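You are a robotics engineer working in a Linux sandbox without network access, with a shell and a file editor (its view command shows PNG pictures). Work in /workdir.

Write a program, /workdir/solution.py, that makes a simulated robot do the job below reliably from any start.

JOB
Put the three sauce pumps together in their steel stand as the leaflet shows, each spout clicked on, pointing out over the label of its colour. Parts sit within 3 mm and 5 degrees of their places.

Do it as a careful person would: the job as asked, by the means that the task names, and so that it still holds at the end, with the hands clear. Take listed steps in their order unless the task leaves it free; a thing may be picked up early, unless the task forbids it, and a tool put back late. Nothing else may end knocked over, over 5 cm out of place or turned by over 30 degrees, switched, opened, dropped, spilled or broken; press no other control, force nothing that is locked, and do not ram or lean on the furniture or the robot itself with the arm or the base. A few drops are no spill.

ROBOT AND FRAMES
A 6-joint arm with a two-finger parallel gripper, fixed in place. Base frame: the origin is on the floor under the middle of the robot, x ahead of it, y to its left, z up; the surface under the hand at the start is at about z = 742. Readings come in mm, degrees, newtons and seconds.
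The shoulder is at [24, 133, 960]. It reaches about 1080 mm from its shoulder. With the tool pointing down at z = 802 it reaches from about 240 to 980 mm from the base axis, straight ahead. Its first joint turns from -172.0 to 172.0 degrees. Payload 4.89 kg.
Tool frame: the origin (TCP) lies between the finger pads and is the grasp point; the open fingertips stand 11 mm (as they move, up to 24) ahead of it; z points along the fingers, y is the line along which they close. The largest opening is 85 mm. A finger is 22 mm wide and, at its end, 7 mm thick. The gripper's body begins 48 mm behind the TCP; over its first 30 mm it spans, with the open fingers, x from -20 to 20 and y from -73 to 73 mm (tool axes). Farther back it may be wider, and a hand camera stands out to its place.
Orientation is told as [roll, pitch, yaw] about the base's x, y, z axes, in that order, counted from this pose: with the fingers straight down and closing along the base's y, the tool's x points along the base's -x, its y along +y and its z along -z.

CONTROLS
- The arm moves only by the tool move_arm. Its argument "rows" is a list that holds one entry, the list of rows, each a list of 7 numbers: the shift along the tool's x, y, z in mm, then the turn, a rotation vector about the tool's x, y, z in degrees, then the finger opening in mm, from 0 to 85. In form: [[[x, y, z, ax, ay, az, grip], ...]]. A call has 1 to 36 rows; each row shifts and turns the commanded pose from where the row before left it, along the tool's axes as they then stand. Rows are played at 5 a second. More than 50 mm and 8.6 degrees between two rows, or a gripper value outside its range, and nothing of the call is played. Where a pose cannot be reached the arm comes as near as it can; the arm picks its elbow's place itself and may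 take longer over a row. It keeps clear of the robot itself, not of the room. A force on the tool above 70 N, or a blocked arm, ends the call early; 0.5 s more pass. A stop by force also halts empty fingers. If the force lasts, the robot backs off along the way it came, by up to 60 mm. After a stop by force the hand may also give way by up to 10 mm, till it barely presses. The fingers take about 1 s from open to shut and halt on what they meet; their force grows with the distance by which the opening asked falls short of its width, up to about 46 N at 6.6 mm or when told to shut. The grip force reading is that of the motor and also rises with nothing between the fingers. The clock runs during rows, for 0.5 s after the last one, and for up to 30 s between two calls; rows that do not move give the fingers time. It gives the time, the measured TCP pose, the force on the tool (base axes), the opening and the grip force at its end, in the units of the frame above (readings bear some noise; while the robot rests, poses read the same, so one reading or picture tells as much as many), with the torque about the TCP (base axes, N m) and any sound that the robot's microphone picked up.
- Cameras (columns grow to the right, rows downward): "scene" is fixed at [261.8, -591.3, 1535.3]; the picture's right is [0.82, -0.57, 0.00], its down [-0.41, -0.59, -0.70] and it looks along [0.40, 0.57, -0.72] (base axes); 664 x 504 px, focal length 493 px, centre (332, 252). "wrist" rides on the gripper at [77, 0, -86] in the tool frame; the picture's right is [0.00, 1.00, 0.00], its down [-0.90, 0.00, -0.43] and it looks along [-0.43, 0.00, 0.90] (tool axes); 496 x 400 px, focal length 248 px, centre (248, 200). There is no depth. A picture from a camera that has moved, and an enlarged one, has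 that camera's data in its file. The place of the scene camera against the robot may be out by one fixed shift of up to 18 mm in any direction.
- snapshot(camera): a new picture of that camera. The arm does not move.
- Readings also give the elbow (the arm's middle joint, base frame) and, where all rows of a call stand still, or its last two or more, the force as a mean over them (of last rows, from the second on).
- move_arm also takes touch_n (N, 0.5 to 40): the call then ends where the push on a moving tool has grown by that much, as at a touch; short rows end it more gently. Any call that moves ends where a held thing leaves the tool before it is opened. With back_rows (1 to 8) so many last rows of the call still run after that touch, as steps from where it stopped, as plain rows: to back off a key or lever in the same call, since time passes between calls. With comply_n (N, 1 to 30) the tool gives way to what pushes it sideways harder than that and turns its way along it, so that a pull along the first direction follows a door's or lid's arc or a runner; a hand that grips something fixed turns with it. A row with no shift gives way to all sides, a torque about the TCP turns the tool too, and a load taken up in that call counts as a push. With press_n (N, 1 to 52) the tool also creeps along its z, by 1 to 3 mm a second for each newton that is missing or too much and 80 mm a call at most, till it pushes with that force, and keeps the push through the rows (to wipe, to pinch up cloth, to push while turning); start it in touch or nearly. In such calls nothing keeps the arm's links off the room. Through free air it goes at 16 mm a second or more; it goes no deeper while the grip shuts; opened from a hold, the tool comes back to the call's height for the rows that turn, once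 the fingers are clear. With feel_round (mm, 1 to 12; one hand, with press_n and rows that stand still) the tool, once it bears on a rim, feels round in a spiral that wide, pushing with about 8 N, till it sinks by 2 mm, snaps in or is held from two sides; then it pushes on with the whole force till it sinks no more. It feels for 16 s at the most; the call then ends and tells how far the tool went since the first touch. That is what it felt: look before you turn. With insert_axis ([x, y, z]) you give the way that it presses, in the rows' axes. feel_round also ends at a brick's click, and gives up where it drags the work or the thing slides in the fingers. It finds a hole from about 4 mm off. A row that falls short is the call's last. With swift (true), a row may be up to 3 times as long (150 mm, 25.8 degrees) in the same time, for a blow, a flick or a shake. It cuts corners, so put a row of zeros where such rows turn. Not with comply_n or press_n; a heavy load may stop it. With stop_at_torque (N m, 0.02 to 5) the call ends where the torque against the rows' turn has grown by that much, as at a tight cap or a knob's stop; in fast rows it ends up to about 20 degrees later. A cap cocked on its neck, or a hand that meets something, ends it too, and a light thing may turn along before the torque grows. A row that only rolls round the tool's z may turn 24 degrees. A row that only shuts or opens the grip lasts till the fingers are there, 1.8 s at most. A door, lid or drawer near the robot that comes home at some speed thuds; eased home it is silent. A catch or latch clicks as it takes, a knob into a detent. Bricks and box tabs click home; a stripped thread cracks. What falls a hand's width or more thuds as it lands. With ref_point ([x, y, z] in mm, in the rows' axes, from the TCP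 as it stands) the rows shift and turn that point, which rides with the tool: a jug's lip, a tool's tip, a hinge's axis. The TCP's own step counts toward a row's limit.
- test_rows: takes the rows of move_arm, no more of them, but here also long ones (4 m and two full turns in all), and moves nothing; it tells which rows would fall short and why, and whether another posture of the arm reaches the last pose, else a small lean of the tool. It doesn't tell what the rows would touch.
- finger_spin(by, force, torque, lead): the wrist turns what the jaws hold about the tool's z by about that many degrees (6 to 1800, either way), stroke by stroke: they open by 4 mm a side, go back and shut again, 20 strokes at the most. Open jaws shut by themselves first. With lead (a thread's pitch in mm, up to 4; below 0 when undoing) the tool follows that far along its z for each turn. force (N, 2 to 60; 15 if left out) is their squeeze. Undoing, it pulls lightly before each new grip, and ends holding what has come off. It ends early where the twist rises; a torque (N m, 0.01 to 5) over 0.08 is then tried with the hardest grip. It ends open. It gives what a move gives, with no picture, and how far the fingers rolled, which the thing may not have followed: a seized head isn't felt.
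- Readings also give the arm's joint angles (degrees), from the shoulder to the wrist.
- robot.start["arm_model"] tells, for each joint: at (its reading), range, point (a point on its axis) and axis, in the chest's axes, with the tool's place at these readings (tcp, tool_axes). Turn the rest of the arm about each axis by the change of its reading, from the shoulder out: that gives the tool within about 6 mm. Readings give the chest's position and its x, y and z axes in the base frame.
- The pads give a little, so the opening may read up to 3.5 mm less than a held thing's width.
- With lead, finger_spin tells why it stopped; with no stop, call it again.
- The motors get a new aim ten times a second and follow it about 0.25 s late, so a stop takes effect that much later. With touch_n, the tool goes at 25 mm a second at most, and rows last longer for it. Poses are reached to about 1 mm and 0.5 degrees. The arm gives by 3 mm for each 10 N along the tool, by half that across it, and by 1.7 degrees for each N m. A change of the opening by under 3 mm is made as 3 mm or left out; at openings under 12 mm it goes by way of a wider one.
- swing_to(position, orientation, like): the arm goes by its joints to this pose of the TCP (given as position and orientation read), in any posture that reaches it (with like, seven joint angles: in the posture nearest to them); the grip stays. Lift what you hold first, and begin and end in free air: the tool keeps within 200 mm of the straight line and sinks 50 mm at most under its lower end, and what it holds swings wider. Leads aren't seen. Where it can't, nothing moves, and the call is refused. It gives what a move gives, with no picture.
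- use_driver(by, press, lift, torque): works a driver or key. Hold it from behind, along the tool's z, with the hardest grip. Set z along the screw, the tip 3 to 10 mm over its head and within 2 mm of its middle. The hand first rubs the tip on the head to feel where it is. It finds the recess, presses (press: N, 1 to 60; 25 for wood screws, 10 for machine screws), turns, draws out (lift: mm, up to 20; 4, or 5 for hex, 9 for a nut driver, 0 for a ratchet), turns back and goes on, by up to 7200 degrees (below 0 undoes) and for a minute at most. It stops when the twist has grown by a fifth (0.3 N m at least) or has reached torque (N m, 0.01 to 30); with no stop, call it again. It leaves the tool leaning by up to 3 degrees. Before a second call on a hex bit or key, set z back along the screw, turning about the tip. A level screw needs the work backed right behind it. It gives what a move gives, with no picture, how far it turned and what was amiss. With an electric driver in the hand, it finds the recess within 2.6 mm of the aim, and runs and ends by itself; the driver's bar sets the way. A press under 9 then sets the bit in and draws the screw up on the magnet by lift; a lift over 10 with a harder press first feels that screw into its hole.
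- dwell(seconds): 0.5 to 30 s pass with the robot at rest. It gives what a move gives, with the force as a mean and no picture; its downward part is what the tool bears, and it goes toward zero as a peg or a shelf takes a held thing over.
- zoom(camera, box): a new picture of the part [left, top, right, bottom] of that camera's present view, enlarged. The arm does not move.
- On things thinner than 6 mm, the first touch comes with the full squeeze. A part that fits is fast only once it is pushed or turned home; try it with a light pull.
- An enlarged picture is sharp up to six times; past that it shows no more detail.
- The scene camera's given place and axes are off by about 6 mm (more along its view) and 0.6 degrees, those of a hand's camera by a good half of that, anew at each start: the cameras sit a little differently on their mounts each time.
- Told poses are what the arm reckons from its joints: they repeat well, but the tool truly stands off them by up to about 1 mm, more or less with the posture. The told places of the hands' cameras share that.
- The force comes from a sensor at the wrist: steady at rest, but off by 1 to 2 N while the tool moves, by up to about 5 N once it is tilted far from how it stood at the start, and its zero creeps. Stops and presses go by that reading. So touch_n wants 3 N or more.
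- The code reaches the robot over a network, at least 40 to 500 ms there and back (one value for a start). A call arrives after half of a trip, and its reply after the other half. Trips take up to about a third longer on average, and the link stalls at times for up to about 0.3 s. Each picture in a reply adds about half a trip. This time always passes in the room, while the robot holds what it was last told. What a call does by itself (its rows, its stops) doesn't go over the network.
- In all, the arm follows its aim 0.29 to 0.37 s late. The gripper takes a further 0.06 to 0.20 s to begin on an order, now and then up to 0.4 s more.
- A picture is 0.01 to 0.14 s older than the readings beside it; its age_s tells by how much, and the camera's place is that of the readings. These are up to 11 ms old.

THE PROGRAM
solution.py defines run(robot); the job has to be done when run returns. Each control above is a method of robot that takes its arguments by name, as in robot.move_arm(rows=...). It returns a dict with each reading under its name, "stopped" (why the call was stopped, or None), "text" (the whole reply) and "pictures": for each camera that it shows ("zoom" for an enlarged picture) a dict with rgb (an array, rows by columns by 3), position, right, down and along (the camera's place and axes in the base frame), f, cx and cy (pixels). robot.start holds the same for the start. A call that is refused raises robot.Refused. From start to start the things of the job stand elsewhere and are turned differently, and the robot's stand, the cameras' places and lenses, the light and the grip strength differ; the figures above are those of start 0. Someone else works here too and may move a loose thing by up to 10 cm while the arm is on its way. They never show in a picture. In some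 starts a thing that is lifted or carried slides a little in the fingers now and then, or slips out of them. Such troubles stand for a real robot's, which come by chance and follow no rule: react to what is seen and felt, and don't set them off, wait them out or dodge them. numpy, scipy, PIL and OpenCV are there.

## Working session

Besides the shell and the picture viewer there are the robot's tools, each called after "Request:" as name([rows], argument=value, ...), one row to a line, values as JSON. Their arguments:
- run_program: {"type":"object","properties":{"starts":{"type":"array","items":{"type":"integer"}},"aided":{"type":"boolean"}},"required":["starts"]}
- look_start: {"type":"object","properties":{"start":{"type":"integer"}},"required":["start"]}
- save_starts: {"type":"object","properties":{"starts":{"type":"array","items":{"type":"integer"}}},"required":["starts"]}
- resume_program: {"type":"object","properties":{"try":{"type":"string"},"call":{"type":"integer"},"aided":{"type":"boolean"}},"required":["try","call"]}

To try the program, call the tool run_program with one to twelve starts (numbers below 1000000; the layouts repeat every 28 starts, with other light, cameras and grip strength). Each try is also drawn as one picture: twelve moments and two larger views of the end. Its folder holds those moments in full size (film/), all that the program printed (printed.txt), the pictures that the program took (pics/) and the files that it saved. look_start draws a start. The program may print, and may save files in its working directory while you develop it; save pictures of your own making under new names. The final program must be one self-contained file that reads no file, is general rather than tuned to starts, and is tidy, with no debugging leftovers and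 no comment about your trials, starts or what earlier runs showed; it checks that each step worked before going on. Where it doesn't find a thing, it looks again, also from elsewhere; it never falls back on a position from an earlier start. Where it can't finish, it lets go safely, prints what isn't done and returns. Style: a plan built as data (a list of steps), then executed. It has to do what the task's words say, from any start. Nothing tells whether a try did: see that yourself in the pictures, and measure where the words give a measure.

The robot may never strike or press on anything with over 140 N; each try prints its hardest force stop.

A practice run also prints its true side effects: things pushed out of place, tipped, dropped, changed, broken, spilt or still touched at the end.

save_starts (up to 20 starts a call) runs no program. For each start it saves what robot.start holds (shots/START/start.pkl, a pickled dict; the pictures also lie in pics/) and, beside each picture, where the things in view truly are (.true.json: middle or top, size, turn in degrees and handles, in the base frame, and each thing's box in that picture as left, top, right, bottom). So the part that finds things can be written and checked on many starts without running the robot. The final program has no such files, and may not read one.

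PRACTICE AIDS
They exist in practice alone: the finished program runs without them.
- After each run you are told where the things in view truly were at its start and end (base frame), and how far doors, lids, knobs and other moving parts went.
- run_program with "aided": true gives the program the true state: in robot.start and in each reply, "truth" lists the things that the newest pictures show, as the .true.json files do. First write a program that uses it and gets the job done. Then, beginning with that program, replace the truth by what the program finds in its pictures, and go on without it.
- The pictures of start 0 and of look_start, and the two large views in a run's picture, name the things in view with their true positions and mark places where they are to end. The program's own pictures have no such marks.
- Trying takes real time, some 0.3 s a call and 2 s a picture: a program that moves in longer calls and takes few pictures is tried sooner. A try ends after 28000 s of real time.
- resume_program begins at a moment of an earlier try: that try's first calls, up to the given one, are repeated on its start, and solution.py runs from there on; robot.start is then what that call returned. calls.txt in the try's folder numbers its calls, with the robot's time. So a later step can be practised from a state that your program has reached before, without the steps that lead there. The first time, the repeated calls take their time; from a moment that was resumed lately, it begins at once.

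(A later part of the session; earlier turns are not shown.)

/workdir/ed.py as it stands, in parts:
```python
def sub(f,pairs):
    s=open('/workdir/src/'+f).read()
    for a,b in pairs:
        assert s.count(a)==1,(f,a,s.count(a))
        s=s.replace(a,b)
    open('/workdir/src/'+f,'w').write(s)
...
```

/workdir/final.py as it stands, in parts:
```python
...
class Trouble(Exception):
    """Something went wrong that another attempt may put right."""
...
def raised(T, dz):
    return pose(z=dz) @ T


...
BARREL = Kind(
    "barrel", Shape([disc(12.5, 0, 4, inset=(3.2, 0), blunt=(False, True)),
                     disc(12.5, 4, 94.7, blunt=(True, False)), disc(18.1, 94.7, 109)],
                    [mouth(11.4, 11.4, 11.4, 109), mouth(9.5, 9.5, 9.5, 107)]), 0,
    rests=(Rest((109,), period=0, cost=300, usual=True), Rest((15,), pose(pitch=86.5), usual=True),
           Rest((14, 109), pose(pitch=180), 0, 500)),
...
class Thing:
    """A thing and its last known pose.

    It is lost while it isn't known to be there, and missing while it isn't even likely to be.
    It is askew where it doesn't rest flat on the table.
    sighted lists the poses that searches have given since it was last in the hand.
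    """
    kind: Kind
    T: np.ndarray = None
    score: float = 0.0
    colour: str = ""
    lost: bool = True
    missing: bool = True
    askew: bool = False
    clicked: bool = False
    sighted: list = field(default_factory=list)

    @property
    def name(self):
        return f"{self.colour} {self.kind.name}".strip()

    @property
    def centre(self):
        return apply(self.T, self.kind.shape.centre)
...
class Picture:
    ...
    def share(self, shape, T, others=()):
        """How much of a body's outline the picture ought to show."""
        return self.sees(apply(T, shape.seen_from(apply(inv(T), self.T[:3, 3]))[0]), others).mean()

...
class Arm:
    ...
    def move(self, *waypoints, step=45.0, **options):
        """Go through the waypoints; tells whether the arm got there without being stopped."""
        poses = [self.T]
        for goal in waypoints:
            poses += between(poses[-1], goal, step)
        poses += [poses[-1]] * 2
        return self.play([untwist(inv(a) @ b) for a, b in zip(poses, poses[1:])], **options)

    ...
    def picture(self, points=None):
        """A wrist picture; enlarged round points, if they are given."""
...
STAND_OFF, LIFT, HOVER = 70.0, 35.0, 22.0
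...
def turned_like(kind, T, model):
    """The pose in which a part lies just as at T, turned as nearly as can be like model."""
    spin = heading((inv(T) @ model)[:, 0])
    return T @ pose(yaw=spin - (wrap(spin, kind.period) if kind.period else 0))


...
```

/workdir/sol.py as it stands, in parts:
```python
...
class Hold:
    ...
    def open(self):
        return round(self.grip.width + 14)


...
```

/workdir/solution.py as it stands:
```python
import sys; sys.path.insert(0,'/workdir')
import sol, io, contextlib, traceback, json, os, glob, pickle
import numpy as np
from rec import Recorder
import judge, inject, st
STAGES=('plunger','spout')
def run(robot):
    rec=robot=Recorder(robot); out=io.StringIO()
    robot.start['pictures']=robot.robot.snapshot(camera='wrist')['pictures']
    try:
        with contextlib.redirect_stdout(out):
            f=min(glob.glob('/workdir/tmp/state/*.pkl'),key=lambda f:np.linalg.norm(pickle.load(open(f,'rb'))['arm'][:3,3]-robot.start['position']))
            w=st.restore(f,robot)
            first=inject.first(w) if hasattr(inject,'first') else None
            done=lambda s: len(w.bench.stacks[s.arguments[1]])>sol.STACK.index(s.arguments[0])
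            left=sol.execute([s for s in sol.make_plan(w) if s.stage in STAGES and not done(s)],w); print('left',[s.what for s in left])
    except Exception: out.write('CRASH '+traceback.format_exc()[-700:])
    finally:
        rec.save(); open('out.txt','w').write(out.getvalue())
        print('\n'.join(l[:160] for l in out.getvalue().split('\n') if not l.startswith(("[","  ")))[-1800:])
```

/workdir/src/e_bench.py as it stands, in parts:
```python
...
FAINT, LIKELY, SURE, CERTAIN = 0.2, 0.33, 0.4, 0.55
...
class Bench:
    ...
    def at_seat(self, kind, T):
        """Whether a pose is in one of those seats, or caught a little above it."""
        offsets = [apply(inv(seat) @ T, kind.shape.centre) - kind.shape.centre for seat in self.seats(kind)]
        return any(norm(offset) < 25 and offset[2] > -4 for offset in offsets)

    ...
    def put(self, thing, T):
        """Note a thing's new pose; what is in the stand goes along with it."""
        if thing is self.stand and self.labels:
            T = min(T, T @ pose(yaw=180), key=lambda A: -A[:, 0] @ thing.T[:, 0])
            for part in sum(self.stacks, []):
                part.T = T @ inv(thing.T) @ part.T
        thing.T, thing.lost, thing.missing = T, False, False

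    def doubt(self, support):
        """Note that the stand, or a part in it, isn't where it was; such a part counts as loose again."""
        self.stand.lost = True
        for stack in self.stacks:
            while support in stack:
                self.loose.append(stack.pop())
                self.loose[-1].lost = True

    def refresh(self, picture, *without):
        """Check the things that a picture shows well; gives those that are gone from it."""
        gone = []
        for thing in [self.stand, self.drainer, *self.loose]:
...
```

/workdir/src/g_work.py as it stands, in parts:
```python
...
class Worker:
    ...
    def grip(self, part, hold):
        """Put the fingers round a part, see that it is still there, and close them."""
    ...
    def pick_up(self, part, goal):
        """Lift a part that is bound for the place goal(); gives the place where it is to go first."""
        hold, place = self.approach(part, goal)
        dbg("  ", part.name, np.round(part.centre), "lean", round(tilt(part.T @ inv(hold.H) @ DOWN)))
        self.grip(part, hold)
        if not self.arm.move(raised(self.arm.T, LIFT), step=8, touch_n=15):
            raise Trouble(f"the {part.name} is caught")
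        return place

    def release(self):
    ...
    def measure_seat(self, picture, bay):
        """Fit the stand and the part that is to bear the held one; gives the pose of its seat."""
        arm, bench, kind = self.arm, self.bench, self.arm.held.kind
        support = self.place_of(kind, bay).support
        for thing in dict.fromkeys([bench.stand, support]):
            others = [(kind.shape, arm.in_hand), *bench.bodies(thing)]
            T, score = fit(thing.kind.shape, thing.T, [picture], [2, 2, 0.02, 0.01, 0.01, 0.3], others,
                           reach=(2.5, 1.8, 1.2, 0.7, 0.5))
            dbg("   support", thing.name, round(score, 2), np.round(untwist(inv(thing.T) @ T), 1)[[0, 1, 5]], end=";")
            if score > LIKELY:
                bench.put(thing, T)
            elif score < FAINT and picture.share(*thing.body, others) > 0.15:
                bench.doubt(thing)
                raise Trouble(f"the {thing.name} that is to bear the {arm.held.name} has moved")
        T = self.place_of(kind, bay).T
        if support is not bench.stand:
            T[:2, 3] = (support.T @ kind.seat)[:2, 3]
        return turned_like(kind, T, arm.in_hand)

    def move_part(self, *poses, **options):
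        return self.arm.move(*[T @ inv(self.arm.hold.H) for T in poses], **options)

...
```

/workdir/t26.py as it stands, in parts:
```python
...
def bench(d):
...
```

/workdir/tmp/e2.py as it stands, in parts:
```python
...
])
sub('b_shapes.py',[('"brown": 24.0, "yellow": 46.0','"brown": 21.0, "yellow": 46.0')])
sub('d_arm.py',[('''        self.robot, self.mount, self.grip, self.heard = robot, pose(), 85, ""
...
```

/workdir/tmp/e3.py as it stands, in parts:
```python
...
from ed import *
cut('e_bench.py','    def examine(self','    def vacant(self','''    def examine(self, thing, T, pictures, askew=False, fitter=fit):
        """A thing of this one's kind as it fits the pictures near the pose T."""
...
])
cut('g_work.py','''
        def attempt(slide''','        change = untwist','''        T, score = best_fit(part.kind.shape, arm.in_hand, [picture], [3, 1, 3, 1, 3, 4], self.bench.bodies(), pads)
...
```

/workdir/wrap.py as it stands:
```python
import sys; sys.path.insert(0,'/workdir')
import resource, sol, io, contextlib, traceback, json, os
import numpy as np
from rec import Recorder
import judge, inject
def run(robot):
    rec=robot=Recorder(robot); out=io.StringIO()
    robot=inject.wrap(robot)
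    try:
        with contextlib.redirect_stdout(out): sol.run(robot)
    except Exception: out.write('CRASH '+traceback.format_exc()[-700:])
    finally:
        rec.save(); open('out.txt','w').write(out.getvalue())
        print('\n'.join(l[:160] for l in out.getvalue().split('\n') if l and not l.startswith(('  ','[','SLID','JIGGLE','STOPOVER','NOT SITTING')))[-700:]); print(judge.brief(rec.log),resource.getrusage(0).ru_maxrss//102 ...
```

View /workdir/tmp/m.png

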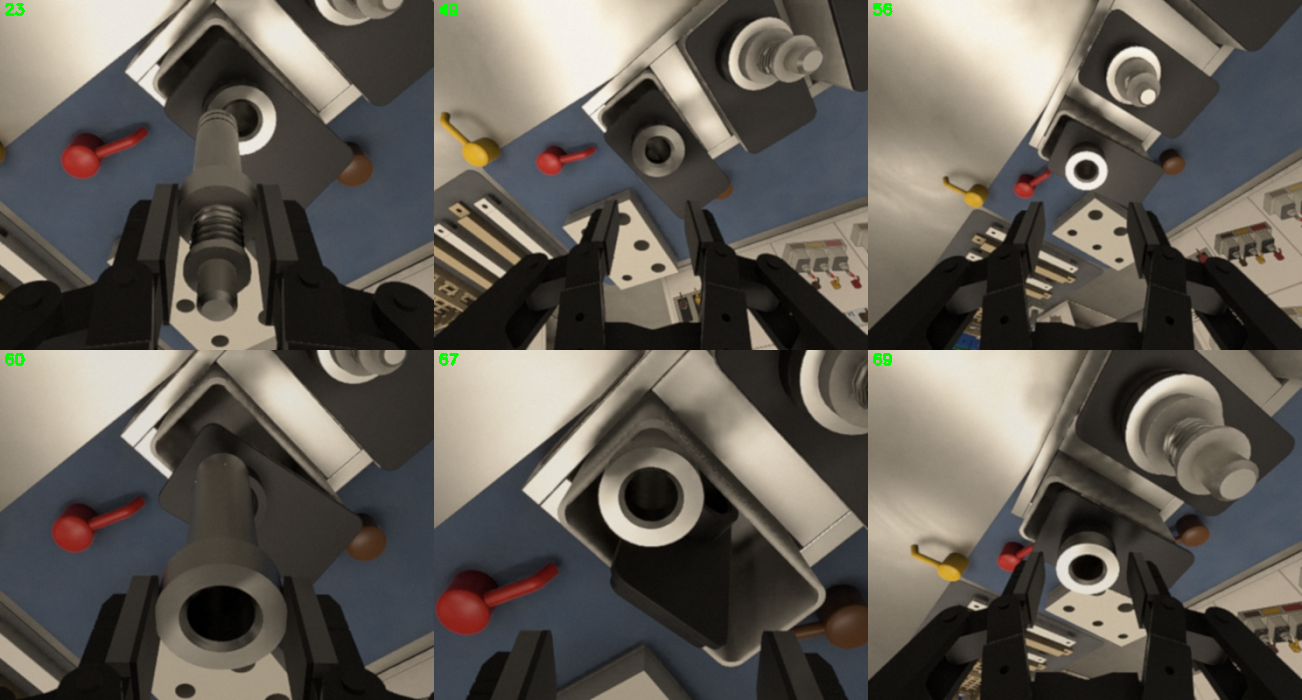

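```bash
cd /workdir; python - <<'E'
import glob,re,collections,numpy as np
S=collections.defaultdict(list)
for f in sorted(glob.glob('runs/*/out.txt')):
    if int(f[5:8])<20 or f[5:8] in('042','045','046') or '116' in f: continue
    for m in re.finditer(r'support (stand|pot|lid|barrel|plunger) ([\d.]+)',open(f).read()): S[m[1]].append(float(m[2]))
for k,v in S.items():
    v.sort(); print(k,len(v),v.count(0),[x for x in v if x][:22])
E
```

```text
stand 694 11 [0.42, 0.45, 0.46, 0.46, 0.47, 0.47, 0.48, 0.48, 0.49, 0.49, 0.5, 0.51, 0.52, 0.52, 0.52, 0.53, 0.54, 0.54, 0.56, 0.56, 0.56, 0.56]
pot 137 14 [0.44, 0.54, 0.57, 0.57, 0.57, 0.58, 0.59, 0.6, 0.6, 0.6, 0.6, 0.6, 0.61, 0.61, 0.61, 0.62, 0.62, 0.62, 0.62, 0.62, 0.62, 0.62]
lid 133 0 [0.63, 0.63, 0.64, 0.66, 0.66, 0.66, 0.66, 0.66, 0.66, 0.66, 0.67, 0.67, 0.68, 0.69, 0.69, 0.69, 0.7, 0.7, 0.7, 0.71, 0.71, 0.71]
barrel 132 0 [0.71, 0.73, 0.74, 0.74, 0.74, 0.74, 0.74, 0.74, 0.75, 0.75, 0.75, 0.75, 0.75, 0.75, 0.75, 0.75, 0.76, 0.77, 0.77, 0.77, 0.77, 0.77]
plunger 135 2 [0.3, 0.31, 0.35, 0.37, 0.42, 0.47, 0.48, 0.49, 0.49, 0.49, 0.5, 0.5, 0.5, 0.5, 0.5, 0.5, 0.51, 0.51, 0.51, 0.51, 0.52, 0.52]
```

```bash
cd /workdir; python - <<'E'
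from ed import *
sub('b_shapes.py',[
('''    It is askew where it doesn't rest flat on the table.
''','''    It is askew where it doesn't rest flat on the table, and suspect where what sat on it has moved.
'''),
('''    askew: bool = False
    clicked''','''    askew: bool = False
    suspect: bool = False
    clicked'''),
])
sub('e_bench.py',[
('''            while support in stack:
                self.loose.append(stack.pop())
                self.loose[-1].lost = True
''','''            while support in stack:
                part = stack.pop()
                part.lost, part.suspect = True, False
                self.loose.append(part)
                for below in stack[-1:]:
                    below.suspect = True
'''),
])
sub('g_work.py',[
('''            if score > LIKELY:
                bench.put(thing, T)
            elif score < FAINT and picture.share(*thing.body, others) > 0.15:
                bench.doubt(thing)
                raise Trouble(f"the {thing.name} that is to bear the {arm.held.name} has moved")
''','''            if score < (CERTAIN if thing.suspect else FAINT) and picture.share(*thing.body, others) > 0.15:
                bench.doubt(thing)
                raise Trouble(f"the {thing.name} that is to bear the {arm.held.name} has moved")
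            if score > LIKELY:
                bench.put(thing, T)
'''),
('''        """Lift a part that is bound for the place goal(); gives the place where it is to go first."""
''','''        """Lift a part that is bound for the place goal(); gives the place where it is to go first.

        A barrel that has shifted along with its lid first draws that back over the pot.
        """
'''),
('''        self.grip(part, hold)
        if not self.arm.move(raised(self.arm.T, LIFT)''','''        self.grip(part, hold)
        if part.kind is BARREL and place.support and self.bench.at_seat(BARREL, part.T):
            seat = turned_like(BARREL, place.T, part.T)
            self.move_part(raised(seat, (part.T - seat)[2, 3] + 3), step=4, touch_n=15)
        if not self.arm.move(raised(self.arm.T, LIFT)'''),
])
E
sh build.sh; awk 'length>120' final.py
```

```text
(no output)
```

Request:
resume_program(try="044_start116", call=300)

```text
start 116: the program ran to its end; ended at 1136 s after 171 calls; force stops 0; side effects: none; picture: runs/047_start116/film.png
truly, at the start (base frame, mm): sauce pump stand middle [608.0, -99.0, 766.0], turned -82.0 degrees; sauce pot middle [779.0, -50.0, 786.0], turned 137.0 degrees; pump lid middle [745.0, 167.0, 755.0], turned 157.0 degrees; pump barrel middle [721.0, -298.0, 800.0], turned -93.0 degrees; pump plunger middle [718.0, -360.0, 798.0], turned -93.0 degrees; sauce pot middle [695.0, 377.0, 786.0], turned -16.0 degrees; pump lid middle [399.0, 20.0, 753.0], turned -37.0 degrees; pump barrel middle [951.0, -422.0, 794.0], turned 112.0 degrees; pump plunger middle [780.0, -363.0, 798.0], turned -93.0 degrees; sauce pot middle [978.0, 202.0, 785.0], turned 157.0 degrees; pump lid middle [585.0, 337.0, 755.0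], turned 174.0 degrees; pump barrel middle [851.0, -463.0, 796.0], turned -11.0 degrees; pump plunger middle [842.0, -365.0, 798.0], turned -93.0 degrees; red spout middle [607.0, -312.0, 755.0], turned 165.0 degrees; yellow spout middle [524.0, -408.0, 754.0], turned -84.0 degrees; brown spout middle [739.0, -173.0, 755.0], turned -23.0 degrees
truly, at the end (base frame, mm): sauce pump stand middle [608.0, -99.0, 766.0], turned -82.0 degrees; sauce pot middle [608.0, -99.0, 794.0], turned 99.0 degrees; pump lid middle [608.0, -99.0, 846.0], turned -81.0 degrees; pump barrel middle [573.0, -16.0, 819.0], turned -66.0 degrees; pump plunger middle [587.0, -102.0, 866.0], turned -97.0 degrees; sauce pot middle [596.0, -13.0, 794.0], turned -82.0 degrees; pump lid middle [595.0, -13.0, 846.0], turned -82.0 degrees; pump barrel middle [597.0, -187.0, 819.0], turned 104.0 degrees; pump plunger middle [573.0, -17.0, 867.0], turned -79.0 degrees; sauce pot middle [620.0, -184.0, 795.0], turned -82.0 degrees; pump lid middle [620.0, -184.0, 846.0], turned -82.0 degrees; pump barrel middle [586.0, -102.0, 819.0], turned 11.0 degrees; pump plunger middle [598.0, -187.0, 867.0], turned -97.0 degrees; red spout middle [552.0, -20.0, 922.0], turned -82.0 degrees; yellow spout middle [565.0, -106.0, 922.0], turned -81.0 degrees; brown spout middle [576.0, -190.0, 922.0], turned -81.0 degrees
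MOVED plunger 0.06
SEARCH plunger [ 842. -366.  798.] 0.56 (array([ 842., -366.,  799.]), 0, 0.5, False)
SEARCH stand [608. -99. 766.] 0.74 (array([608., -99., 766.]), 0, 0.73, False)
SEARCH barrel [ 613. -188.  825.] 0.64 (array([ 614., -188.,  825.]), 10, 0.79, True)
SEARCH plunger [391. 334. 793.] 0.51 (array([391., 334., 794.]), 0, 0.59, False)
NOT SITTING red spout 0.78 [1.5 3.2 1.1] [-1.8  0.6  0.4]
left []
```

```bash
cd /workdir; cp wrap.py solution.py; rm -rf tmp/src_047; cp -r src tmp/src_047
```

```text
(no output)
```

Request:
run_program(starts=[126,127,128,129,130,131,132,133,134,135,136,137])

```text
start 126: the program ran to its end; ended at 643 s after 339 calls; force stops 0; side effects: none; picture: runs/048_start126/film.png
truly, at the start (base frame, mm): sauce pump stand middle [547.0, -8.0, 766.0], turned -11.0 degrees; sauce pot middle [726.0, 162.0, 786.0], turned -142.0 degrees; pump lid middle [528.0, 140.0, 755.0], turned -106.0 degrees; pump barrel middle [817.0, -403.0, 796.0], turned -93.0 degrees; pump plunger middle [646.0, -309.0, 798.0], turned -91.0 degrees; sauce pot middle [899.0, 234.0, 785.0], turned 67.0 degrees; pump lid middle [580.0, 241.0, 755.0], turned -87.0 degrees; pump barrel middle [748.0, -26.0, 796.0], turned 90.0 degrees; pump plunger middle [708.0, -310.0, 798.0], turned -91.0 degrees; sauce pot middle [723.0, 448.0, 786.0], turned -49.0 degrees; pump lid middle [564.0, 359.0, 755.0], turned 96.0 degrees; pump barrel middle [851.0, -337.0, 794.0], turned -130.0 degrees; pump plunger middle [770.0, -311.0, 798.0], turned -91.0 degrees; red spout middle [444.0, -218.0, 754.0], turned -129.0 degrees; yellow spout middle [527.0, -313.0, 755.0], turned -91.0 degrees; brown spout middle [670.0, -148.0,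 755.0], turned -121.0 degrees
truly, at the end (base frame, mm): sauce pump stand middle [547.0, -8.0, 766.0], turned -11.0 degrees; sauce pot middle [548.0, -10.0, 794.0], turned -11.0 degrees; pump lid middle [631.0, -25.0, 846.0], turned -11.0 degrees; pump barrel middle [543.0, -30.0, 818.0], turned -90.0 degrees; pump plunger middle [627.0, -47.0, 866.0], turned -69.0 degrees; sauce pot middle [632.0, -25.0, 794.0], turned 169.0 degrees; pump lid middle [547.0, -9.0, 845.0], turned -11.0 degrees; pump barrel middle [458.0, -14.0, 818.0], turned 81.0 degrees; pump plunger middle [457.0, -14.0, 865.0], turned -86.0 degrees; sauce pot middle [463.0, 8.0, 793.0], turned 169.0 degrees; pump lid middle [462.0, 8.0, 845.0], turned -11.0 degrees; pump barrel middle [627.0, -47.0, 819.0], turned -111.0 degrees; pump plunger middle [543.0, -31.0, 866.0], turned -87.0 degrees; red spout middle [453.0, -37.0, 920.0], turned -11.0 degrees; yellow spout middle [538.0, -53.0, 921.0], turned -10.0 degrees; brown spout middle [622.0, -69.0, 922.0], turned -10.0 degrees
All three pumps are together.
 298

start 127: the program ran to its end; ended at 653 s after 303 calls; force stops 0; side effects: none; picture: runs/048_start127/film.png
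truly, at the start (base frame, mm): sauce pump stand middle [623.0, -97.0, 766.0], turned -95.0 degrees; sauce pot middle [727.0, 112.0, 786.0], turned -85.0 degrees; pump lid middle [509.0, 151.0, 755.0], turned 172.0 degrees; pump barrel middle [454.0, -250.0, 794.0], turned -167.0 degrees; pump plunger middle [654.0, -387.0, 798.0], turned -88.0 degrees; sauce pot middle [755.0, -2.0, 786.0], turned 1.0 degrees; pump lid middle [650.0, 196.0, 755.0], turned -95.0 degrees; pump barrel middle [906.0, -386.0, 794.0], turned -2.0 degrees; pump plunger middle [716.0, -384.0, 798.0], turned -88.0 degrees; sauce pot middle [782.0, 240.0, 786.0], turned 150.0 degrees; pump lid middle [449.0, 374.0, 753.0], turned -175.0 degrees; pump barrel middle [792.0, -104.0, 796.0], turned 137.0 degrees; pump plunger middle [778.0, -382.0, 798.0], turned -88.0 degrees; red spout middle [550.0, -339.0, 755.0], turned -131.0 degrees; yellow spout middle [440.0, -137.0, 754.0], turned 7.0 degrees; brown spout middle [768.0, -209.0, 755.0], turned 149.0 degrees
truly, at the end (base frame, mm): sauce pump stand middle [623.0, -97.0, 766.0], turned -95.0 degrees; sauce pot middle [622.0, -98.0, 794.0], turned -95.0 degrees; pump lid middle [621.0, -98.0, 846.0], turned -95.0 degrees; pump barrel middle [599.0, -96.0, 819.0], turned -142.0 degrees; pump plunger middle [591.0, -181.0, 866.0], turned -73.0 degrees; sauce pot middle [615.0, -183.0, 794.0], turned -95.0 degrees; pump lid middle [630.0, -11.0, 846.0], turned -95.0 degrees; pump barrel middle [591.0, -181.0, 819.0], turned -38.0 degrees; pump plunger middle [599.0, -96.0, 866.0], turned -95.0 degrees; sauce pot middle [630.0, -12.0, 794.0], turned 85.0 degrees; pump lid middle [614.0, -183.0, 846.0], turned -95.0 degrees; pump barrel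 middle [608.0, -10.0, 819.0], turned 135.0 degrees; pump plunger middle [608.0, -10.0, 866.0], turned -80.0 degrees; red spout middle [586.0, -7.0, 922.0], turned -96.0 degrees; yellow spout middle [577.0, -94.0, 922.0], turned -95.0 degrees; brown spout middle [569.0, -179.0, 922.0], turned -95.0 degrees
SHORT pot 38.1
All three pumps are together.
 226

start 128: the program ran to its end; ended at 590 s after 298 calls; force stops 0; side effects: none; picture: runs/048_start128/film.png
truly, at the start (base frame, mm): sauce pump stand middle [610.0, 1.0, 766.0], turned -178.0 degrees; sauce pot middle [810.0, 18.0, 786.0], turned 6.0 degrees; pump lid middle [592.0, 169.0, 755.0], turned -85.0 degrees; pump barrel middle [683.0, -121.0, 796.0], turned -164.0 degrees; pump plunger middle [700.0, -321.0, 798.0], turned -98.0 degrees; sauce pot middle [877.0, 252.0, 786.0], turned 3.0 degrees; pump lid middle [751.0, 261.0, 755.0], turned -70.0 degrees; pump barrel middle [470.0, -134.0, 794.0], turned -118.0 degrees; pump plunger middle [762.0, -329.0, 798.0], turned -98.0 degrees; sauce pot middle [741.0, 394.0, 786.0], turned 64.0 degrees; pump lid middle [499.0, 370.0, 753.0], turned 161.0 degrees; pump barrel middle [901.0, -353.0, 794.0], turned -83.0 degrees; pump plunger middle [823.0, -337.0, 798.0], turned -98.0 degrees; red spout middle [593.0, -280.0, 755.0], turned -100.0 degrees; yellow spout middle [486.0, -253.0, 754.0], turned -71.0 degrees; brown spout middle [795.0, -109.0, 755.0], turned 180.0 degrees
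truly, at the end (base frame, mm): sauce pump stand middle [610.0, 1.0, 766.0], turned -178.0 degrees; sauce pot middle [524.0, -2.0, 793.0], turned 2.0 degrees; pump lid middle [695.0, 5.0, 846.0], turned -178.0 degrees; pump barrel middle [608.0, 24.0, 818.0], turned -159.0 degrees; pump plunger middle [695.0, 27.0, 866.0], turned -71.0 degrees; sauce pot middle [610.0, 2.0, 794.0], turned -177.0 degrees; pump lid middle [609.0, 1.0, 845.0], turned -177.0 degrees; pump barrel middle [695.0, 27.0, 819.0], turned -98.0 degrees; pump plunger middle [608.0, 23.0, 866.0], turned -73.0 degrees; sauce pot middle [696.0, 4.0, 794.0], turned 2.0 degrees; pump lid middle [523.0, -2.0, 845.0], turned -178.0 degrees; pump barrel middle [522.0, 21.0, 818.0], turned -65.0 degrees; pump plunger middle [522.0, 20.0, 865.0], turned -72.0 degrees; red spout middle [693.0, 49.0, 922.0], turned -178.0 degrees; yellow spout middle [607.0, 46.0, 921.0], turned -178.0 degrees; brown spout middle [521.0, 43.0, 920.0], turned -177.0 degrees
All three pumps are together.
 224

start 129: the program ran to its end; ended at 713 s after 315 calls; force stops 0; side effects: none; picture: runs/048_start129/film.png
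truly, at the start (base frame, mm): sauce pump stand middle [472.0, 87.0, 766.0], turned -32.0 degrees; sauce pot middle [694.0, 151.0, 786.0], turned -17.0 degrees; pump lid middle [560.0, 264.0, 755.0], turned -89.0 degrees; pump barrel middle [704.0, 36.0, 796.0], turned 26.0 degrees; pump plunger middle [624.0, -200.0, 798.0], turned -90.0 degrees; sauce pot middle [760.0, 394.0, 786.0], turned 79.0 degrees; pump lid middle [551.0, 370.0, 755.0], turned -100.0 degrees; pump barrel middle [809.0, -270.0, 794.0], turned 69.0 degrees; pump plunger middle [686.0, -200.0, 798.0], turned -90.0 degrees; sauce pot middle [718.0, 530.0, 786.0], turned 60.0 degrees; pump lid middle [537.0, 516.0, 755.0], turned -146.0 degrees; pump barrel middle [578.0, -75.0, 796.0], turned 86.0 degrees; pump plunger middle [748.0, -200.0, 798.0], turned -90.0 degrees; red spout middle [412.0, -139.0, 754.0], turned -71.0 degrees; yellow spout middle [472.0, -230.0, 756.0], turned 73.0 degrees; brown spout middle [503.0, -149.0, 755.0], turned 180.0 degrees
truly, at the end (base frame, mm): sauce pump stand middle [472.0, 87.0, 766.0], turned -32.0 degrees; sauce pot middle [545.0, 42.0, 794.0], turned -32.0 degrees; pump lid middle [398.0, 133.0, 845.0], turned -32.0 degrees; pump barrel middle [533.0, 24.0, 819.0], turned 11.0 degrees; pump plunger middle [533.0, 23.0, 866.0], turned -75.0 degrees; sauce pot middle [472.0, 87.0, 794.0], turned 148.0 degrees; pump lid middle [471.0, 87.0, 845.0], turned -32.0 degrees; pump barrel middle [387.0, 114.0, 818.0], turned 100.0 degrees; pump plunger middle [387.0, 114.0, 865.0], turned -62.0 degrees; sauce pot middle [398.0, 132.0, 793.0], turned 148.0 degrees; pump lid middle [545.0, 42.0, 846.0], turned -31.0 degrees; pump barrel middle [459.0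, 69.0, 818.0], turned 94.0 degrees; pump plunger middle [459.0, 70.0, 866.0], turned -78.0 degrees; red spout middle [375.0, 95.0, 920.0], turned -31.0 degrees; yellow spout middle [447.0, 51.0, 921.0], turned -32.0 degrees; brown spout middle [521.0, 5.0, 922.0], turned -31.0 degrees
All three pumps are together.
 227

start 130: the program ran to its end; ended at 685 s after 331 calls; force stops 0; side effects: none; picture: runs/048_start130/film.png
truly, at the start (base frame, mm): sauce pump stand middle [465.0, -501.0, 766.0], turned -132.0 degrees; sauce pot middle [644.0, -505.0, 786.0], turned 141.0 degrees; pump lid middle [566.0, -287.0, 755.0], turned 71.0 degrees; pump barrel middle [559.0, -598.0, 796.0], turned 41.0 degrees; pump plunger middle [284.0, -727.0, 798.0], turned -130.0 degrees; sauce pot middle [753.0, -387.0, 786.0], turned -153.0 degrees; pump lid middle [675.0, -222.0, 755.0], turned -152.0 degrees; pump barrel middle [511.0, -644.0, 796.0], turned -49.0 degrees; pump plunger middle [332.0, -767.0, 798.0], turned -130.0 degrees; sauce pot middle [900.0, -217.0, 786.0], turned 53.0 degrees; pump lid middle [801.0, -87.0, 754.0], turned 169.0 degrees; pump barrel middle [363.0, -360.0, 794.0], turned 91.0 degrees; pump plunger middle [379.0, -807.0, 798.0], turned -130.0 degrees; red spout middle [231.0, -567.0, 756.0], turned 41.0 degrees; yellow spout middle [213.0, -659.0, 755.0], turned 57.0 degrees; brown spout middle [262.0, -478.0, 754.0], turned -94.0 degrees
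truly, at the end (base frame, mm): sauce pump stand middle [464.0, -501.0, 766.0], turned -132.0 degrees; sauce pot middle [407.0, -564.0, 794.0], turned -131.0 degrees; pump lid middle [464.0, -500.0, 846.0], turned -132.0 degrees; pump barrel middle [391.0, -550.0, 819.0], turned 28.0 degrees; pump plunger middle [391.0, -550.0, 866.0], turned -119.0 degrees; sauce pot middle [522.0, -436.0, 794.0], turned -131.0 degrees; pump lid middle [522.0, -437.0, 846.0], turned -132.0 degrees; pump barrel middle [447.0, -485.0, 819.0], turned -15.0 degrees; pump plunger middle [447.0, -485.0, 867.0], turned -116.0 degrees; sauce pot middle [464.0, -500.0, 794.0], turned 48.0 degrees; pump lid middle [407.0, -564.0, 846.0], turned -131.0 degrees; pump barrel middle [505.0, -422.0, 819.0], turned 109.0 degrees; pump plunger middle [505.0, -421.0, 866.0], turned -116.0 degrees; red spout middle [489.0, -407.0, 922.0], turned -132.0 degrees; yellow spout middle [431.0, -470.0, 922.0], turned -132.0 degrees; brown spout middle [374.0, -535.0, 922.0], turned -131.0 degrees
Trouble (fit the lid of pump 3): the lid slipped out of the fingers.
SEARCH lid [799. -84. 754.] 0.8 (array([799., -84., 754.]), 0, 0.82, False)
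All three pumps are together.
 231

start 131: the program ran to its end; ended at 737 s after 328 calls; force stops 0; side effects: none; picture: runs/048_start131/film.png
truly, at the start (base frame, mm): sauce pump stand middle [671.0, -98.0, 766.0], turned -91.0 degrees; sauce pot middle [843.0, 384.0, 785.0], turned -89.0 degrees; pump lid middle [469.0, 7.0, 753.0], turned -1.0 degrees; pump barrel middle [934.0, -368.0, 794.0], turned -8.0 degrees; pump plunger middle [705.0, -349.0, 798.0], turned -92.0 degrees; sauce pot middle [793.0, 164.0, 786.0], turned -22.0 degrees; pump lid middle [624.0, 138.0, 755.0], turned -164.0 degrees; pump barrel middle [415.0, -160.0, 794.0], turned 117.0 degrees; pump plunger middle [767.0, -351.0, 798.0], turned -92.0 degrees; sauce pot middle [909.0, 242.0, 786.0], turned -14.0 degrees; pump lid middle [654.0, 340.0, 755.0], turned 96.0 degrees; pump barrel middle [827.0, -61.0, 796.0], turned -91.0 degrees; pump plunger middle [828.0, -353.0, 798.0], turned -92.0 degrees; red spout middle [555.0, -294.0, 754.0], turned 120.0 degrees; yellow spout middle [567.0, -386.0, 755.0], turned -103.0 degrees; brown spout middle [823.0, -183.0, 755.0], turned 7.0 degrees
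truly, at the end (base frame, mm): sauce pump stand middle [671.0, -98.0, 766.0], turned -91.0 degrees; sauce pot middle [672.0, -12.0, 794.0], turned -91.0 degrees; pump lid middle [671.0, -99.0, 846.0], turned -91.0 degrees; pump barrel middle [648.0, -184.0, 819.0], turned -9.0 degrees; pump plunger middle [649.0, -98.0, 866.0], turned -75.0 degrees; sauce pot middle [671.0, -99.0, 794.0], turned -91.0 degrees; pump lid middle [672.0, -13.0, 846.0], turned -90.0 degrees; pump barrel middle [649.0, -98.0, 819.0], turned 147.0 degrees; pump plunger middle [651.0, -13.0, 867.0], turned -75.0 degrees; sauce pot middle [670.0, -184.0, 794.0], turned -91.0 degrees; pump lid middle [670.0, -184.0, 846.0], turned -91.0 degrees; pump barrel middle [650.0, -13.0, 819.0], turned -92.0 degrees; pump plunger middle [649.0, -184.0, 866.0], turned -91.0 degrees; red spout middle [628.0, -13.0, 922.0], turned -90.0 degrees; yellow spout middle [627.0, -98.0, 922.0], turned -91.0 degrees; brown spout middle [626.0, -184.0, 922.0], turned -91.0 degrees
Trouble (fit the spout of pump 3): the brown spout slipped out of the fingers.
SEARCH brown spout [ 833. -188.  755.] 0.73 (array([ 833., -188.,  755.]), 0, 0.7, False)
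All three pumps are together.
 233

start 132: the program ran to its end; ended at 761 s after 347 calls; force stops 0; side effects: none; picture: runs/048_start132/film.png
truly, at the start (base frame, mm): sauce pump stand middle [622.0, -70.0, 766.0], turned 159.0 degrees; sauce pot middle [796.0, 97.0, 786.0], turned -75.0 degrees; pump lid middle [847.0, -16.0, 755.0], turned -179.0 degrees; pump barrel middle [729.0, -249.0, 796.0], turned 167.0 degrees; pump plunger middle [762.0, -383.0, 798.0], turned -95.0 degrees; sauce pot middle [904.0, 228.0, 786.0], turned -28.0 degrees; pump lid middle [528.0, 151.0, 753.0], turned -8.0 degrees; pump barrel middle [856.0, -142.0, 796.0], turned -153.0 degrees; pump plunger middle [824.0, -389.0, 798.0], turned -95.0 degrees; sauce pot middle [805.0, 379.0, 786.0], turned -48.0 degrees; pump lid middle [677.0, 331.0, 755.0], turned 155.0 degrees; pump barrel middle [1019.0, -397.0, 794.0], turned -47.0 degrees; pump plunger middle [885.0, -394.0, 798.0], turned -95.0 degrees; red spout middle [534.0, -363.0, 754.0], turned -118.0 degrees; yellow spout middle [651.0, -392.0, 755.0], turned 31.0 degrees; brown spout middle [640.0, -238.0, 755.0], turned -111.0 degrees
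truly, at the end (base frame, mm): sauce pump stand middle [622.0, -70.0, 766.0], turned 159.0 degrees; sauce pot middle [701.0, -100.0, 794.0], turned 159.0 degrees; pump lid middle [701.0, -99.0, 846.0], turned 159.0 degrees; pump barrel middle [709.0, -79.0, 819.0], turned 176.0 degrees; pump plunger middle [709.0, -79.0, 866.0], turned -81.0 degrees; sauce pot middle [542.0, -38.0, 793.0], turned 159.0 degrees; pump lid middle [542.0, -39.0, 845.0], turned 159.0 degrees; pump barrel middle [629.0, -50.0, 818.0], turned -159.0 degrees; pump plunger middle [629.0, -50.0, 866.0], turned -81.0 degrees; sauce pot middle [622.0, -70.0, 794.0], turned -21.0 degrees; pump lid middle [621.0, -70.0, 845.0], turned 159.0 degrees; pump barrel middle [549.0, -18.0, 818.0], turned -37.0 degrees; pump plunger middle [549.0, -18.0, 865.0], turned -81.0 degrees; red spout middle [717.0, -59.0, 922.0], turned 159.0 degrees; yellow spout middle [636.0, -29.0, 921.0], turned 160.0 degrees; brown spout middle [556.0, 3.0, 920.0], turned 159.0 degrees
SEARCH red spout [ 567. -418.  755.] 0.72 (array([ 567., -417.,  755.]), 0, 0.8, False)
All three pumps are together.
 259

start 133: the program ran to its end; ended at 2473 s after 464 calls; force stops 0; side effects: none; picture: runs/048_start133/film.png
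truly, at the start (base frame, mm): sauce pump stand middle [665.0, -50.0, 766.0], turned -90.0 degrees; sauce pot middle [788.0, 156.0, 786.0], turned -177.0 degrees; pump lid middle [492.0, -24.0, 753.0], turned -40.0 degrees; pump barrel middle [940.0, -417.0, 756.0], turned -101.0 degrees; pump plunger middle [713.0, -298.0, 798.0], turned -93.0 degrees; sauce pot middle [896.0, 265.0, 786.0], turned -92.0 degrees; pump lid middle [495.0, 270.0, 753.0], turned 94.0 degrees; pump barrel middle [798.0, 10.0, 796.0], turned -11.0 degrees; pump plunger middle [775.0, -301.0, 798.0], turned -93.0 degrees; sauce pot middle [780.0, 425.0, 786.0], turned 1.0 degrees; pump lid middle [739.0, 273.0, 755.0], turned -94.0 degrees; pump barrel middle [825.0, -50.0, 796.0], turned 113.0 degrees; pump plunger middle [837.0, -305.0, 798.0], turned -93.0 degrees; red spout middle [503.0, -144.0, 754.0], turned 30.0 degrees; yellow spout middle [436.0, -321.0, 754.0], turned -3.0 degrees; brown spout middle [625.0, -273.0, 755.0], turned -89.0 degrees
truly, at the end (base frame, mm): sauce pump stand middle [665.0, -50.0, 766.0], turned -90.0 degrees; sauce pot middle [665.0, -50.0, 794.0], turned -90.0 degrees; pump lid middle [492.0, -24.0, 753.0], turned -40.0 degrees; pump barrel middle [940.0, -417.0, 756.0], turned -101.0 degrees; pump plunger middle [713.0, -298.0, 798.0], turned -93.0 degrees; sauce pot middle [896.0, 265.0, 786.0], turned -92.0 degrees; pump lid middle [495.0, 270.0, 753.0], turned 94.0 degrees; pump barrel middle [798.0, 10.0, 796.0], turned -11.0 degrees; pump plunger middle [775.0, -301.0, 798.0], turned -93.0 degrees; sauce pot middle [664.0, 35.0, 794.0], turned -90.0 degrees; pump lid middle [739.0, 273.0, 755.0], turned -94.0 degrees; pump barrel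 middle [825.0, -50.0, 796.0], turned 113.0 degrees; pump plunger middle [837.0, -305.0, 798.0], turned -93.0 degrees; red spout middle [503.0, -144.0, 754.0], turned 30.0 degrees; yellow spout middle [436.0, -321.0, 754.0], turned -3.0 degrees; brown spout middle [625.0, -273.0, 755.0], turned -89.0 degrees
): the pot can't be got at.
SEARCH pot [ 508. -188.  768.] 0.65 (array([ 486., -197.,  785.]), 114, 0.28, True)
SEARCH pot [554. -24. 768.] 0.4 (array([554., -58., 794.]), 57, 0.39, True)
SEARCH pot [643. -10. 800.] 0.5 (array([653.,   2., 802.]), 97, 0.63, True)
Trouble (fit the pot of pump 3): the pot can't be got at.
SEARCH pot [ 509. -183.  768.] 0.68 (array([ 500., -152.,  809.]), 82, 0.45, True)
SEARCH pot [653. -10. 803.] 0.68 (array([654., -14., 801.]), 96, 0.66, True)
Trouble (fit the pot of pump 3): the pot can't be got at.
Not done: fit the pot of pump 3; fit the lid of pump 1; fit the lid of pump 2; fit the lid of pump 3; fit the barrel of pump 1; fit the barrel of pump 2; fit th
 298

start 134: the program ran to its end; ended at 721 s after 310 calls; force stops 0; side effects: none; picture: runs/048_start134/film.png
truly, at the start (base frame, mm): sauce pump stand middle [576.0, 70.0, 766.0], turned -166.0 degrees; sauce pot middle [809.0, 141.0, 786.0], turned -48.0 degrees; pump lid middle [565.0, 246.0, 755.0], turned 1.0 degrees; pump barrel middle [659.0, -78.0, 796.0], turned -70.0 degrees; pump plunger middle [698.0, -279.0, 798.0], turned -100.0 degrees; sauce pot middle [848.0, 345.0, 786.0], turned -82.0 degrees; pump lid middle [715.0, 377.0, 755.0], turned 160.0 degrees; pump barrel middle [907.0, -258.0, 794.0], turned -115.0 degrees; pump plunger middle [759.0, -289.0, 798.0], turned -100.0 degrees; sauce pot middle [790.0, 510.0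, 785.0], turned -100.0 degrees; pump lid middle [593.0, 485.0, 754.0], turned 179.0 degrees; pump barrel middle [857.0, 30.0, 796.0], turned 99.0 degrees; pump plunger middle [820.0, -300.0, 798.0], turned -100.0 degrees; red spout middle [780.0, -127.0, 755.0], turned -11.0 degrees; yellow spout middle [521.0, -309.0, 754.0], turned -2.0 degrees; brown spout middle [499.0, -160.0, 754.0], turned 49.0 degrees
truly, at the end (base frame, mm): sauce pump stand middle [576.0, 70.0, 766.0], turned -166.0 degrees; sauce pot middle [576.0, 70.0, 794.0], turned -166.0 degrees; pump lid middle [658.0, 90.0, 846.0], turned -166.0 degrees; pump barrel middle [570.0, 92.0, 818.0], turned -44.0 degrees; pump plunger middle [570.0, 91.0, 866.0], turned -61.0 degrees; sauce pot middle [659.0, 91.0, 794.0], turned -166.0 degrees; pump lid middle [575.0, 70.0, 845.0], turned -166.0 degrees; pump barrel middle [486.0, 70.0, 818.0], turned -101.0 degrees; pump plunger middle [486.0, 70.0, 865.0], turned -61.0 degrees; sauce pot middle [493.0, 49.0, 793.0], turned -166.0 degrees; pump lid middle [492.0, 49.0, 845.0], turned -166.0 degrees; pump barrel middle [653.0, 112.0, 819.0], turned 112.0 degrees; pump plunger middle [653.0, 113.0, 866.0], turned -76.0 degrees; red spout middle [647.0, 134.0, 921.0], turned -166.0 degrees; yellow spout middle [565.0, 113.0, 921.0], turned -166.0 degrees; brown spout middle [480.0, 92.0, 920.0], turned -166.0 degrees
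MOVED pot 0.15
All three pumps are together.
 225

start 135: the program ran to its end; ended at 752 s after 338 calls; force stops 0; side effects: none; picture: runs/048_start135/film.png
truly, at the start (base frame, mm): sauce pump stand middle [607.0, -104.0, 766.0], turned 72.0 degrees; sauce pot middle [717.0, 112.0, 786.0], turned -94.0 degrees; pump lid middle [466.0, 108.0, 755.0], turned -75.0 degrees; pump barrel middle [519.0, -317.0, 796.0], turned 153.0 degrees; pump plunger middle [616.0, -402.0, 798.0], turned -92.0 degrees; sauce pot middle [778.0, 229.0, 786.0], turned -59.0 degrees; pump lid middle [508.0, 209.0, 755.0], turned -77.0 degrees; pump barrel middle [752.0, -92.0, 796.0], turned -141.0 degrees; pump plunger middle [678.0, -404.0, 798.0], turned -92.0 degrees; sauce pot middle [796.0, 338.0, 786.0], turned -93.0 degrees; pump lid middle [452.0, 365.0, 754.0], turned -59.0 degrees; pump barrel middle [393.0, -185.0, 794.0], turned -13.0 degrees; pump plunger middle [740.0, -406.0, 798.0], turned -92.0 degrees; red spout middle [538.0, -399.0, 755.0], turned -176.0 degrees; yellow spout middle [371.0, -366.0, 754.0], turned -48.0 degrees; brown spout middle [422.0, -8.0, 754.0], turned -26.0 degrees
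truly, at the end (base frame, mm): sauce pump stand middle [607.0, -104.0, 766.0], turned 72.0 degrees; sauce pot middle [581.0, -187.0, 794.0], turned -108.0 degrees; pump lid middle [581.0, -187.0, 846.0], turned 72.0 degrees; pump barrel middle [654.0, -30.0, 819.0], turned 178.0 degrees; pump plunger middle [655.0, -30.0, 866.0], turned -66.0 degrees; sauce pot middle [608.0, -105.0, 794.0], turned -108.0 degrees; pump lid middle [634.0, -23.0, 846.0], turned 72.0 degrees; pump barrel middle [629.0, -111.0, 819.0], turned -150.0 degrees; pump plunger middle [629.0, -111.0, 866.0], turned -78.0 degrees; sauce pot middle [634.0, -23.0, 794.0], turned -108.0 degrees; pump lid middle [608.0, -105.0, 846.0], turned 72.0 degrees; pump barrel middle [602.0, -194.0, 819.0], turned 0.0 degrees; pump plunger middle [602.0, -194.0, 866.0], turned -93.0 degrees; red spout middle [623.0, -201.0, 922.0], turned 72.0 degrees; yellow spout middle [650.0, -118.0, 922.0], turned 71.0 degrees; brown spout middle [676.0, -37.0, 922.0], turned 72.0 degrees
Trouble (fit the lid of pump 3): the lid slipped out of the fingers.
SEARCH lid [575. 123. 755.] 0.71 (array([575., 123., 755.]), 0, 0.7, False)
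Trouble (fit the spout of pump 3): the brown spout slipped out of the fingers.
SEARCH brown spout [423.  -7. 752.] 0.57 (array([423.,  -7., 752.]), 91, 0.57, False)
All three pumps are together.
 234

start 136: the program ran to its end; ended at 602 s after 299 calls; force stops 0; side effects: none; picture: runs/048_start136/film.png
truly, at the start (base frame, mm): sauce pump stand middle [665.0, -100.0, 766.0], turned -90.0 degrees; sauce pot middle [807.0, -112.0, 786.0], turned 133.0 degrees; pump lid middle [648.0, 119.0, 755.0], turned -85.0 degrees; pump barrel middle [530.0, -108.0, 794.0], turned 161.0 degrees; pump plunger middle [707.0, -381.0, 798.0], turned -97.0 degrees; sauce pot middle [780.0, 187.0, 786.0], turned -88.0 degrees; pump lid middle [645.0, 202.0, 755.0], turned -88.0 degrees; pump barrel middle [829.0, -232.0, 796.0], turned -65.0 degrees; pump plunger middle [769.0, -388.0, 798.0], turned -97.0 degrees; sauce pot middle [839.0, 386.0, 786.0], turned 156.0 degrees; pump lid middle [440.0, 219.0, 753.0], turned 121.0 degrees; pump barrel middle [838.0, -334.0, 800.0], turned -97.0 degrees; pump plunger middle [831.0, -395.0, 798.0], turned -97.0 degrees; red spout middle [610.0, -363.0, 755.0], turned -108.0 degrees; yellow spout middle [429.0, -380.0, 754.0], turned -27.0 degrees; brown spout middle [533.0, -253.0, 754.0], turned 67.0 degrees
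truly, at the end (base frame, mm): sauce pump stand middle [665.0, -100.0, 766.0], turned -90.0 degrees; sauce pot middle [665.0, -186.0, 794.0], turned 90.0 degrees; pump lid middle [664.0, -100.0, 846.0], turned -90.0 degrees; pump barrel middle [641.0, -13.0, 819.0], turned 174.0 degrees; pump plunger middle [642.0, -186.0, 866.0], turned -89.0 degrees; sauce pot middle [664.0, -14.0, 794.0], turned -90.0 degrees; pump lid middle [664.0, -14.0, 846.0], turned -90.0 degrees; pump barrel middle [641.0, -100.0, 819.0], turned -52.0 degrees; pump plunger middle [641.0, -14.0, 866.0], turned -76.0 degrees; sauce pot middle [664.0, -100.0, 794.0], turned 90.0 degrees; pump lid middle [664.0, -186.0, 846.0], turned -90.0 degrees; pump barrel middle [642.0, -186.0, 819.0], turned -75.0 degrees; pump plunger middle [641.0, -100.0, 866.0], turned -89.0 degrees; red spout middle [619.0, -14.0, 922.0], turned -90.0 degrees; yellow spout middle [619.0, -100.0, 922.0], turned -90.0 degrees; brown spout middle [620.0, -186.0, 922.0], turned -90.0 degrees
All three pumps are together.
 262

start 137: the program ran to its end; ended at 711 s after 325 calls; force stops 0; side effects: none; picture: runs/048_start137/film.png
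truly, at the start (base frame, mm): sauce pump stand middle [673.0, -89.0, 766.0], turned -92.0 degrees; sauce pot middle [713.0, 381.0, 786.0], turned -65.0 degrees; pump lid middle [418.0, -10.0, 753.0], turned -43.0 degrees; pump barrel middle [809.0, -34.0, 796.0], turned 60.0 degrees; pump plunger middle [700.0, -393.0, 798.0], turned -92.0 degrees; sauce pot middle [741.0, 104.0, 786.0], turned -94.0 degrees; pump lid middle [565.0, 165.0, 755.0], turned -83.0 degrees; pump barrel middle [501.0, -258.0, 794.0], turned 89.0 degrees; pump plunger middle [762.0, -396.0, 798.0], turned -92.0 degrees; sauce pot middle [890.0, 257.0, 786.0], turned -84.0 degrees; pump lid middle [565.0, 297.0, 755.0], turned 71.0 degrees; pump barrel middle [836.0, -201.0, 796.0], turned 23.0 degrees; pump plunger middle [824.0, -398.0, 798.0], turned -92.0 degrees; red spout middle [525.0, -333.0, 754.0], turned 99.0 degrees; yellow spout middle [417.0, -311.0, 754.0], turned 102.0 degrees; brown spout middle [549.0, -80.0, 755.0], turned -14.0 degrees
truly, at the end (base frame, mm): sauce pump stand middle [673.0, -89.0, 766.0], turned -92.0 degrees; sauce pot middle [676.0, -2.0, 794.0], turned -92.0 degrees; pump lid middle [673.0, -88.0, 846.0], turned -92.0 degrees; pump barrel middle [653.0, -1.0, 819.0], turned 58.0 degrees; pump plunger middle [650.0, -88.0, 866.0], turned -76.0 degrees; sauce pot middle [670.0, -175.0, 794.0], turned -92.0 degrees; pump lid middle [676.0, -2.0, 846.0], turned -92.0 degrees; pump barrel middle [651.0, -87.0, 819.0], turned 116.0 degrees; pump plunger middle [647.0, -173.0, 866.0], turned -82.0 degrees; sauce pot middle [673.0, -88.0, 794.0], turned -92.0 degrees; pump lid middle [669.0, -175.0, 846.0], turned -92.0 degrees; pump barrel middle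 [647.0, -173.0, 819.0], turned 21.0 degrees; pump plunger middle [653.0, -2.0, 866.0], turned -78.0 degrees; red spout middle [630.0, -1.0, 922.0], turned -92.0 degrees; yellow spout middle [628.0, -87.0, 922.0], turned -92.0 degrees; brown spout middle [625.0, -172.0, 922.0], turned -92.0 degrees
Trouble (fit the barrel of pump 1): the barrel slipped out of the fingers.
SEARCH barrel [810. -34. 796.] 0.67 (array([810., -35., 796.]), 0, 0.59, False)
All three pumps are together.
 231
```

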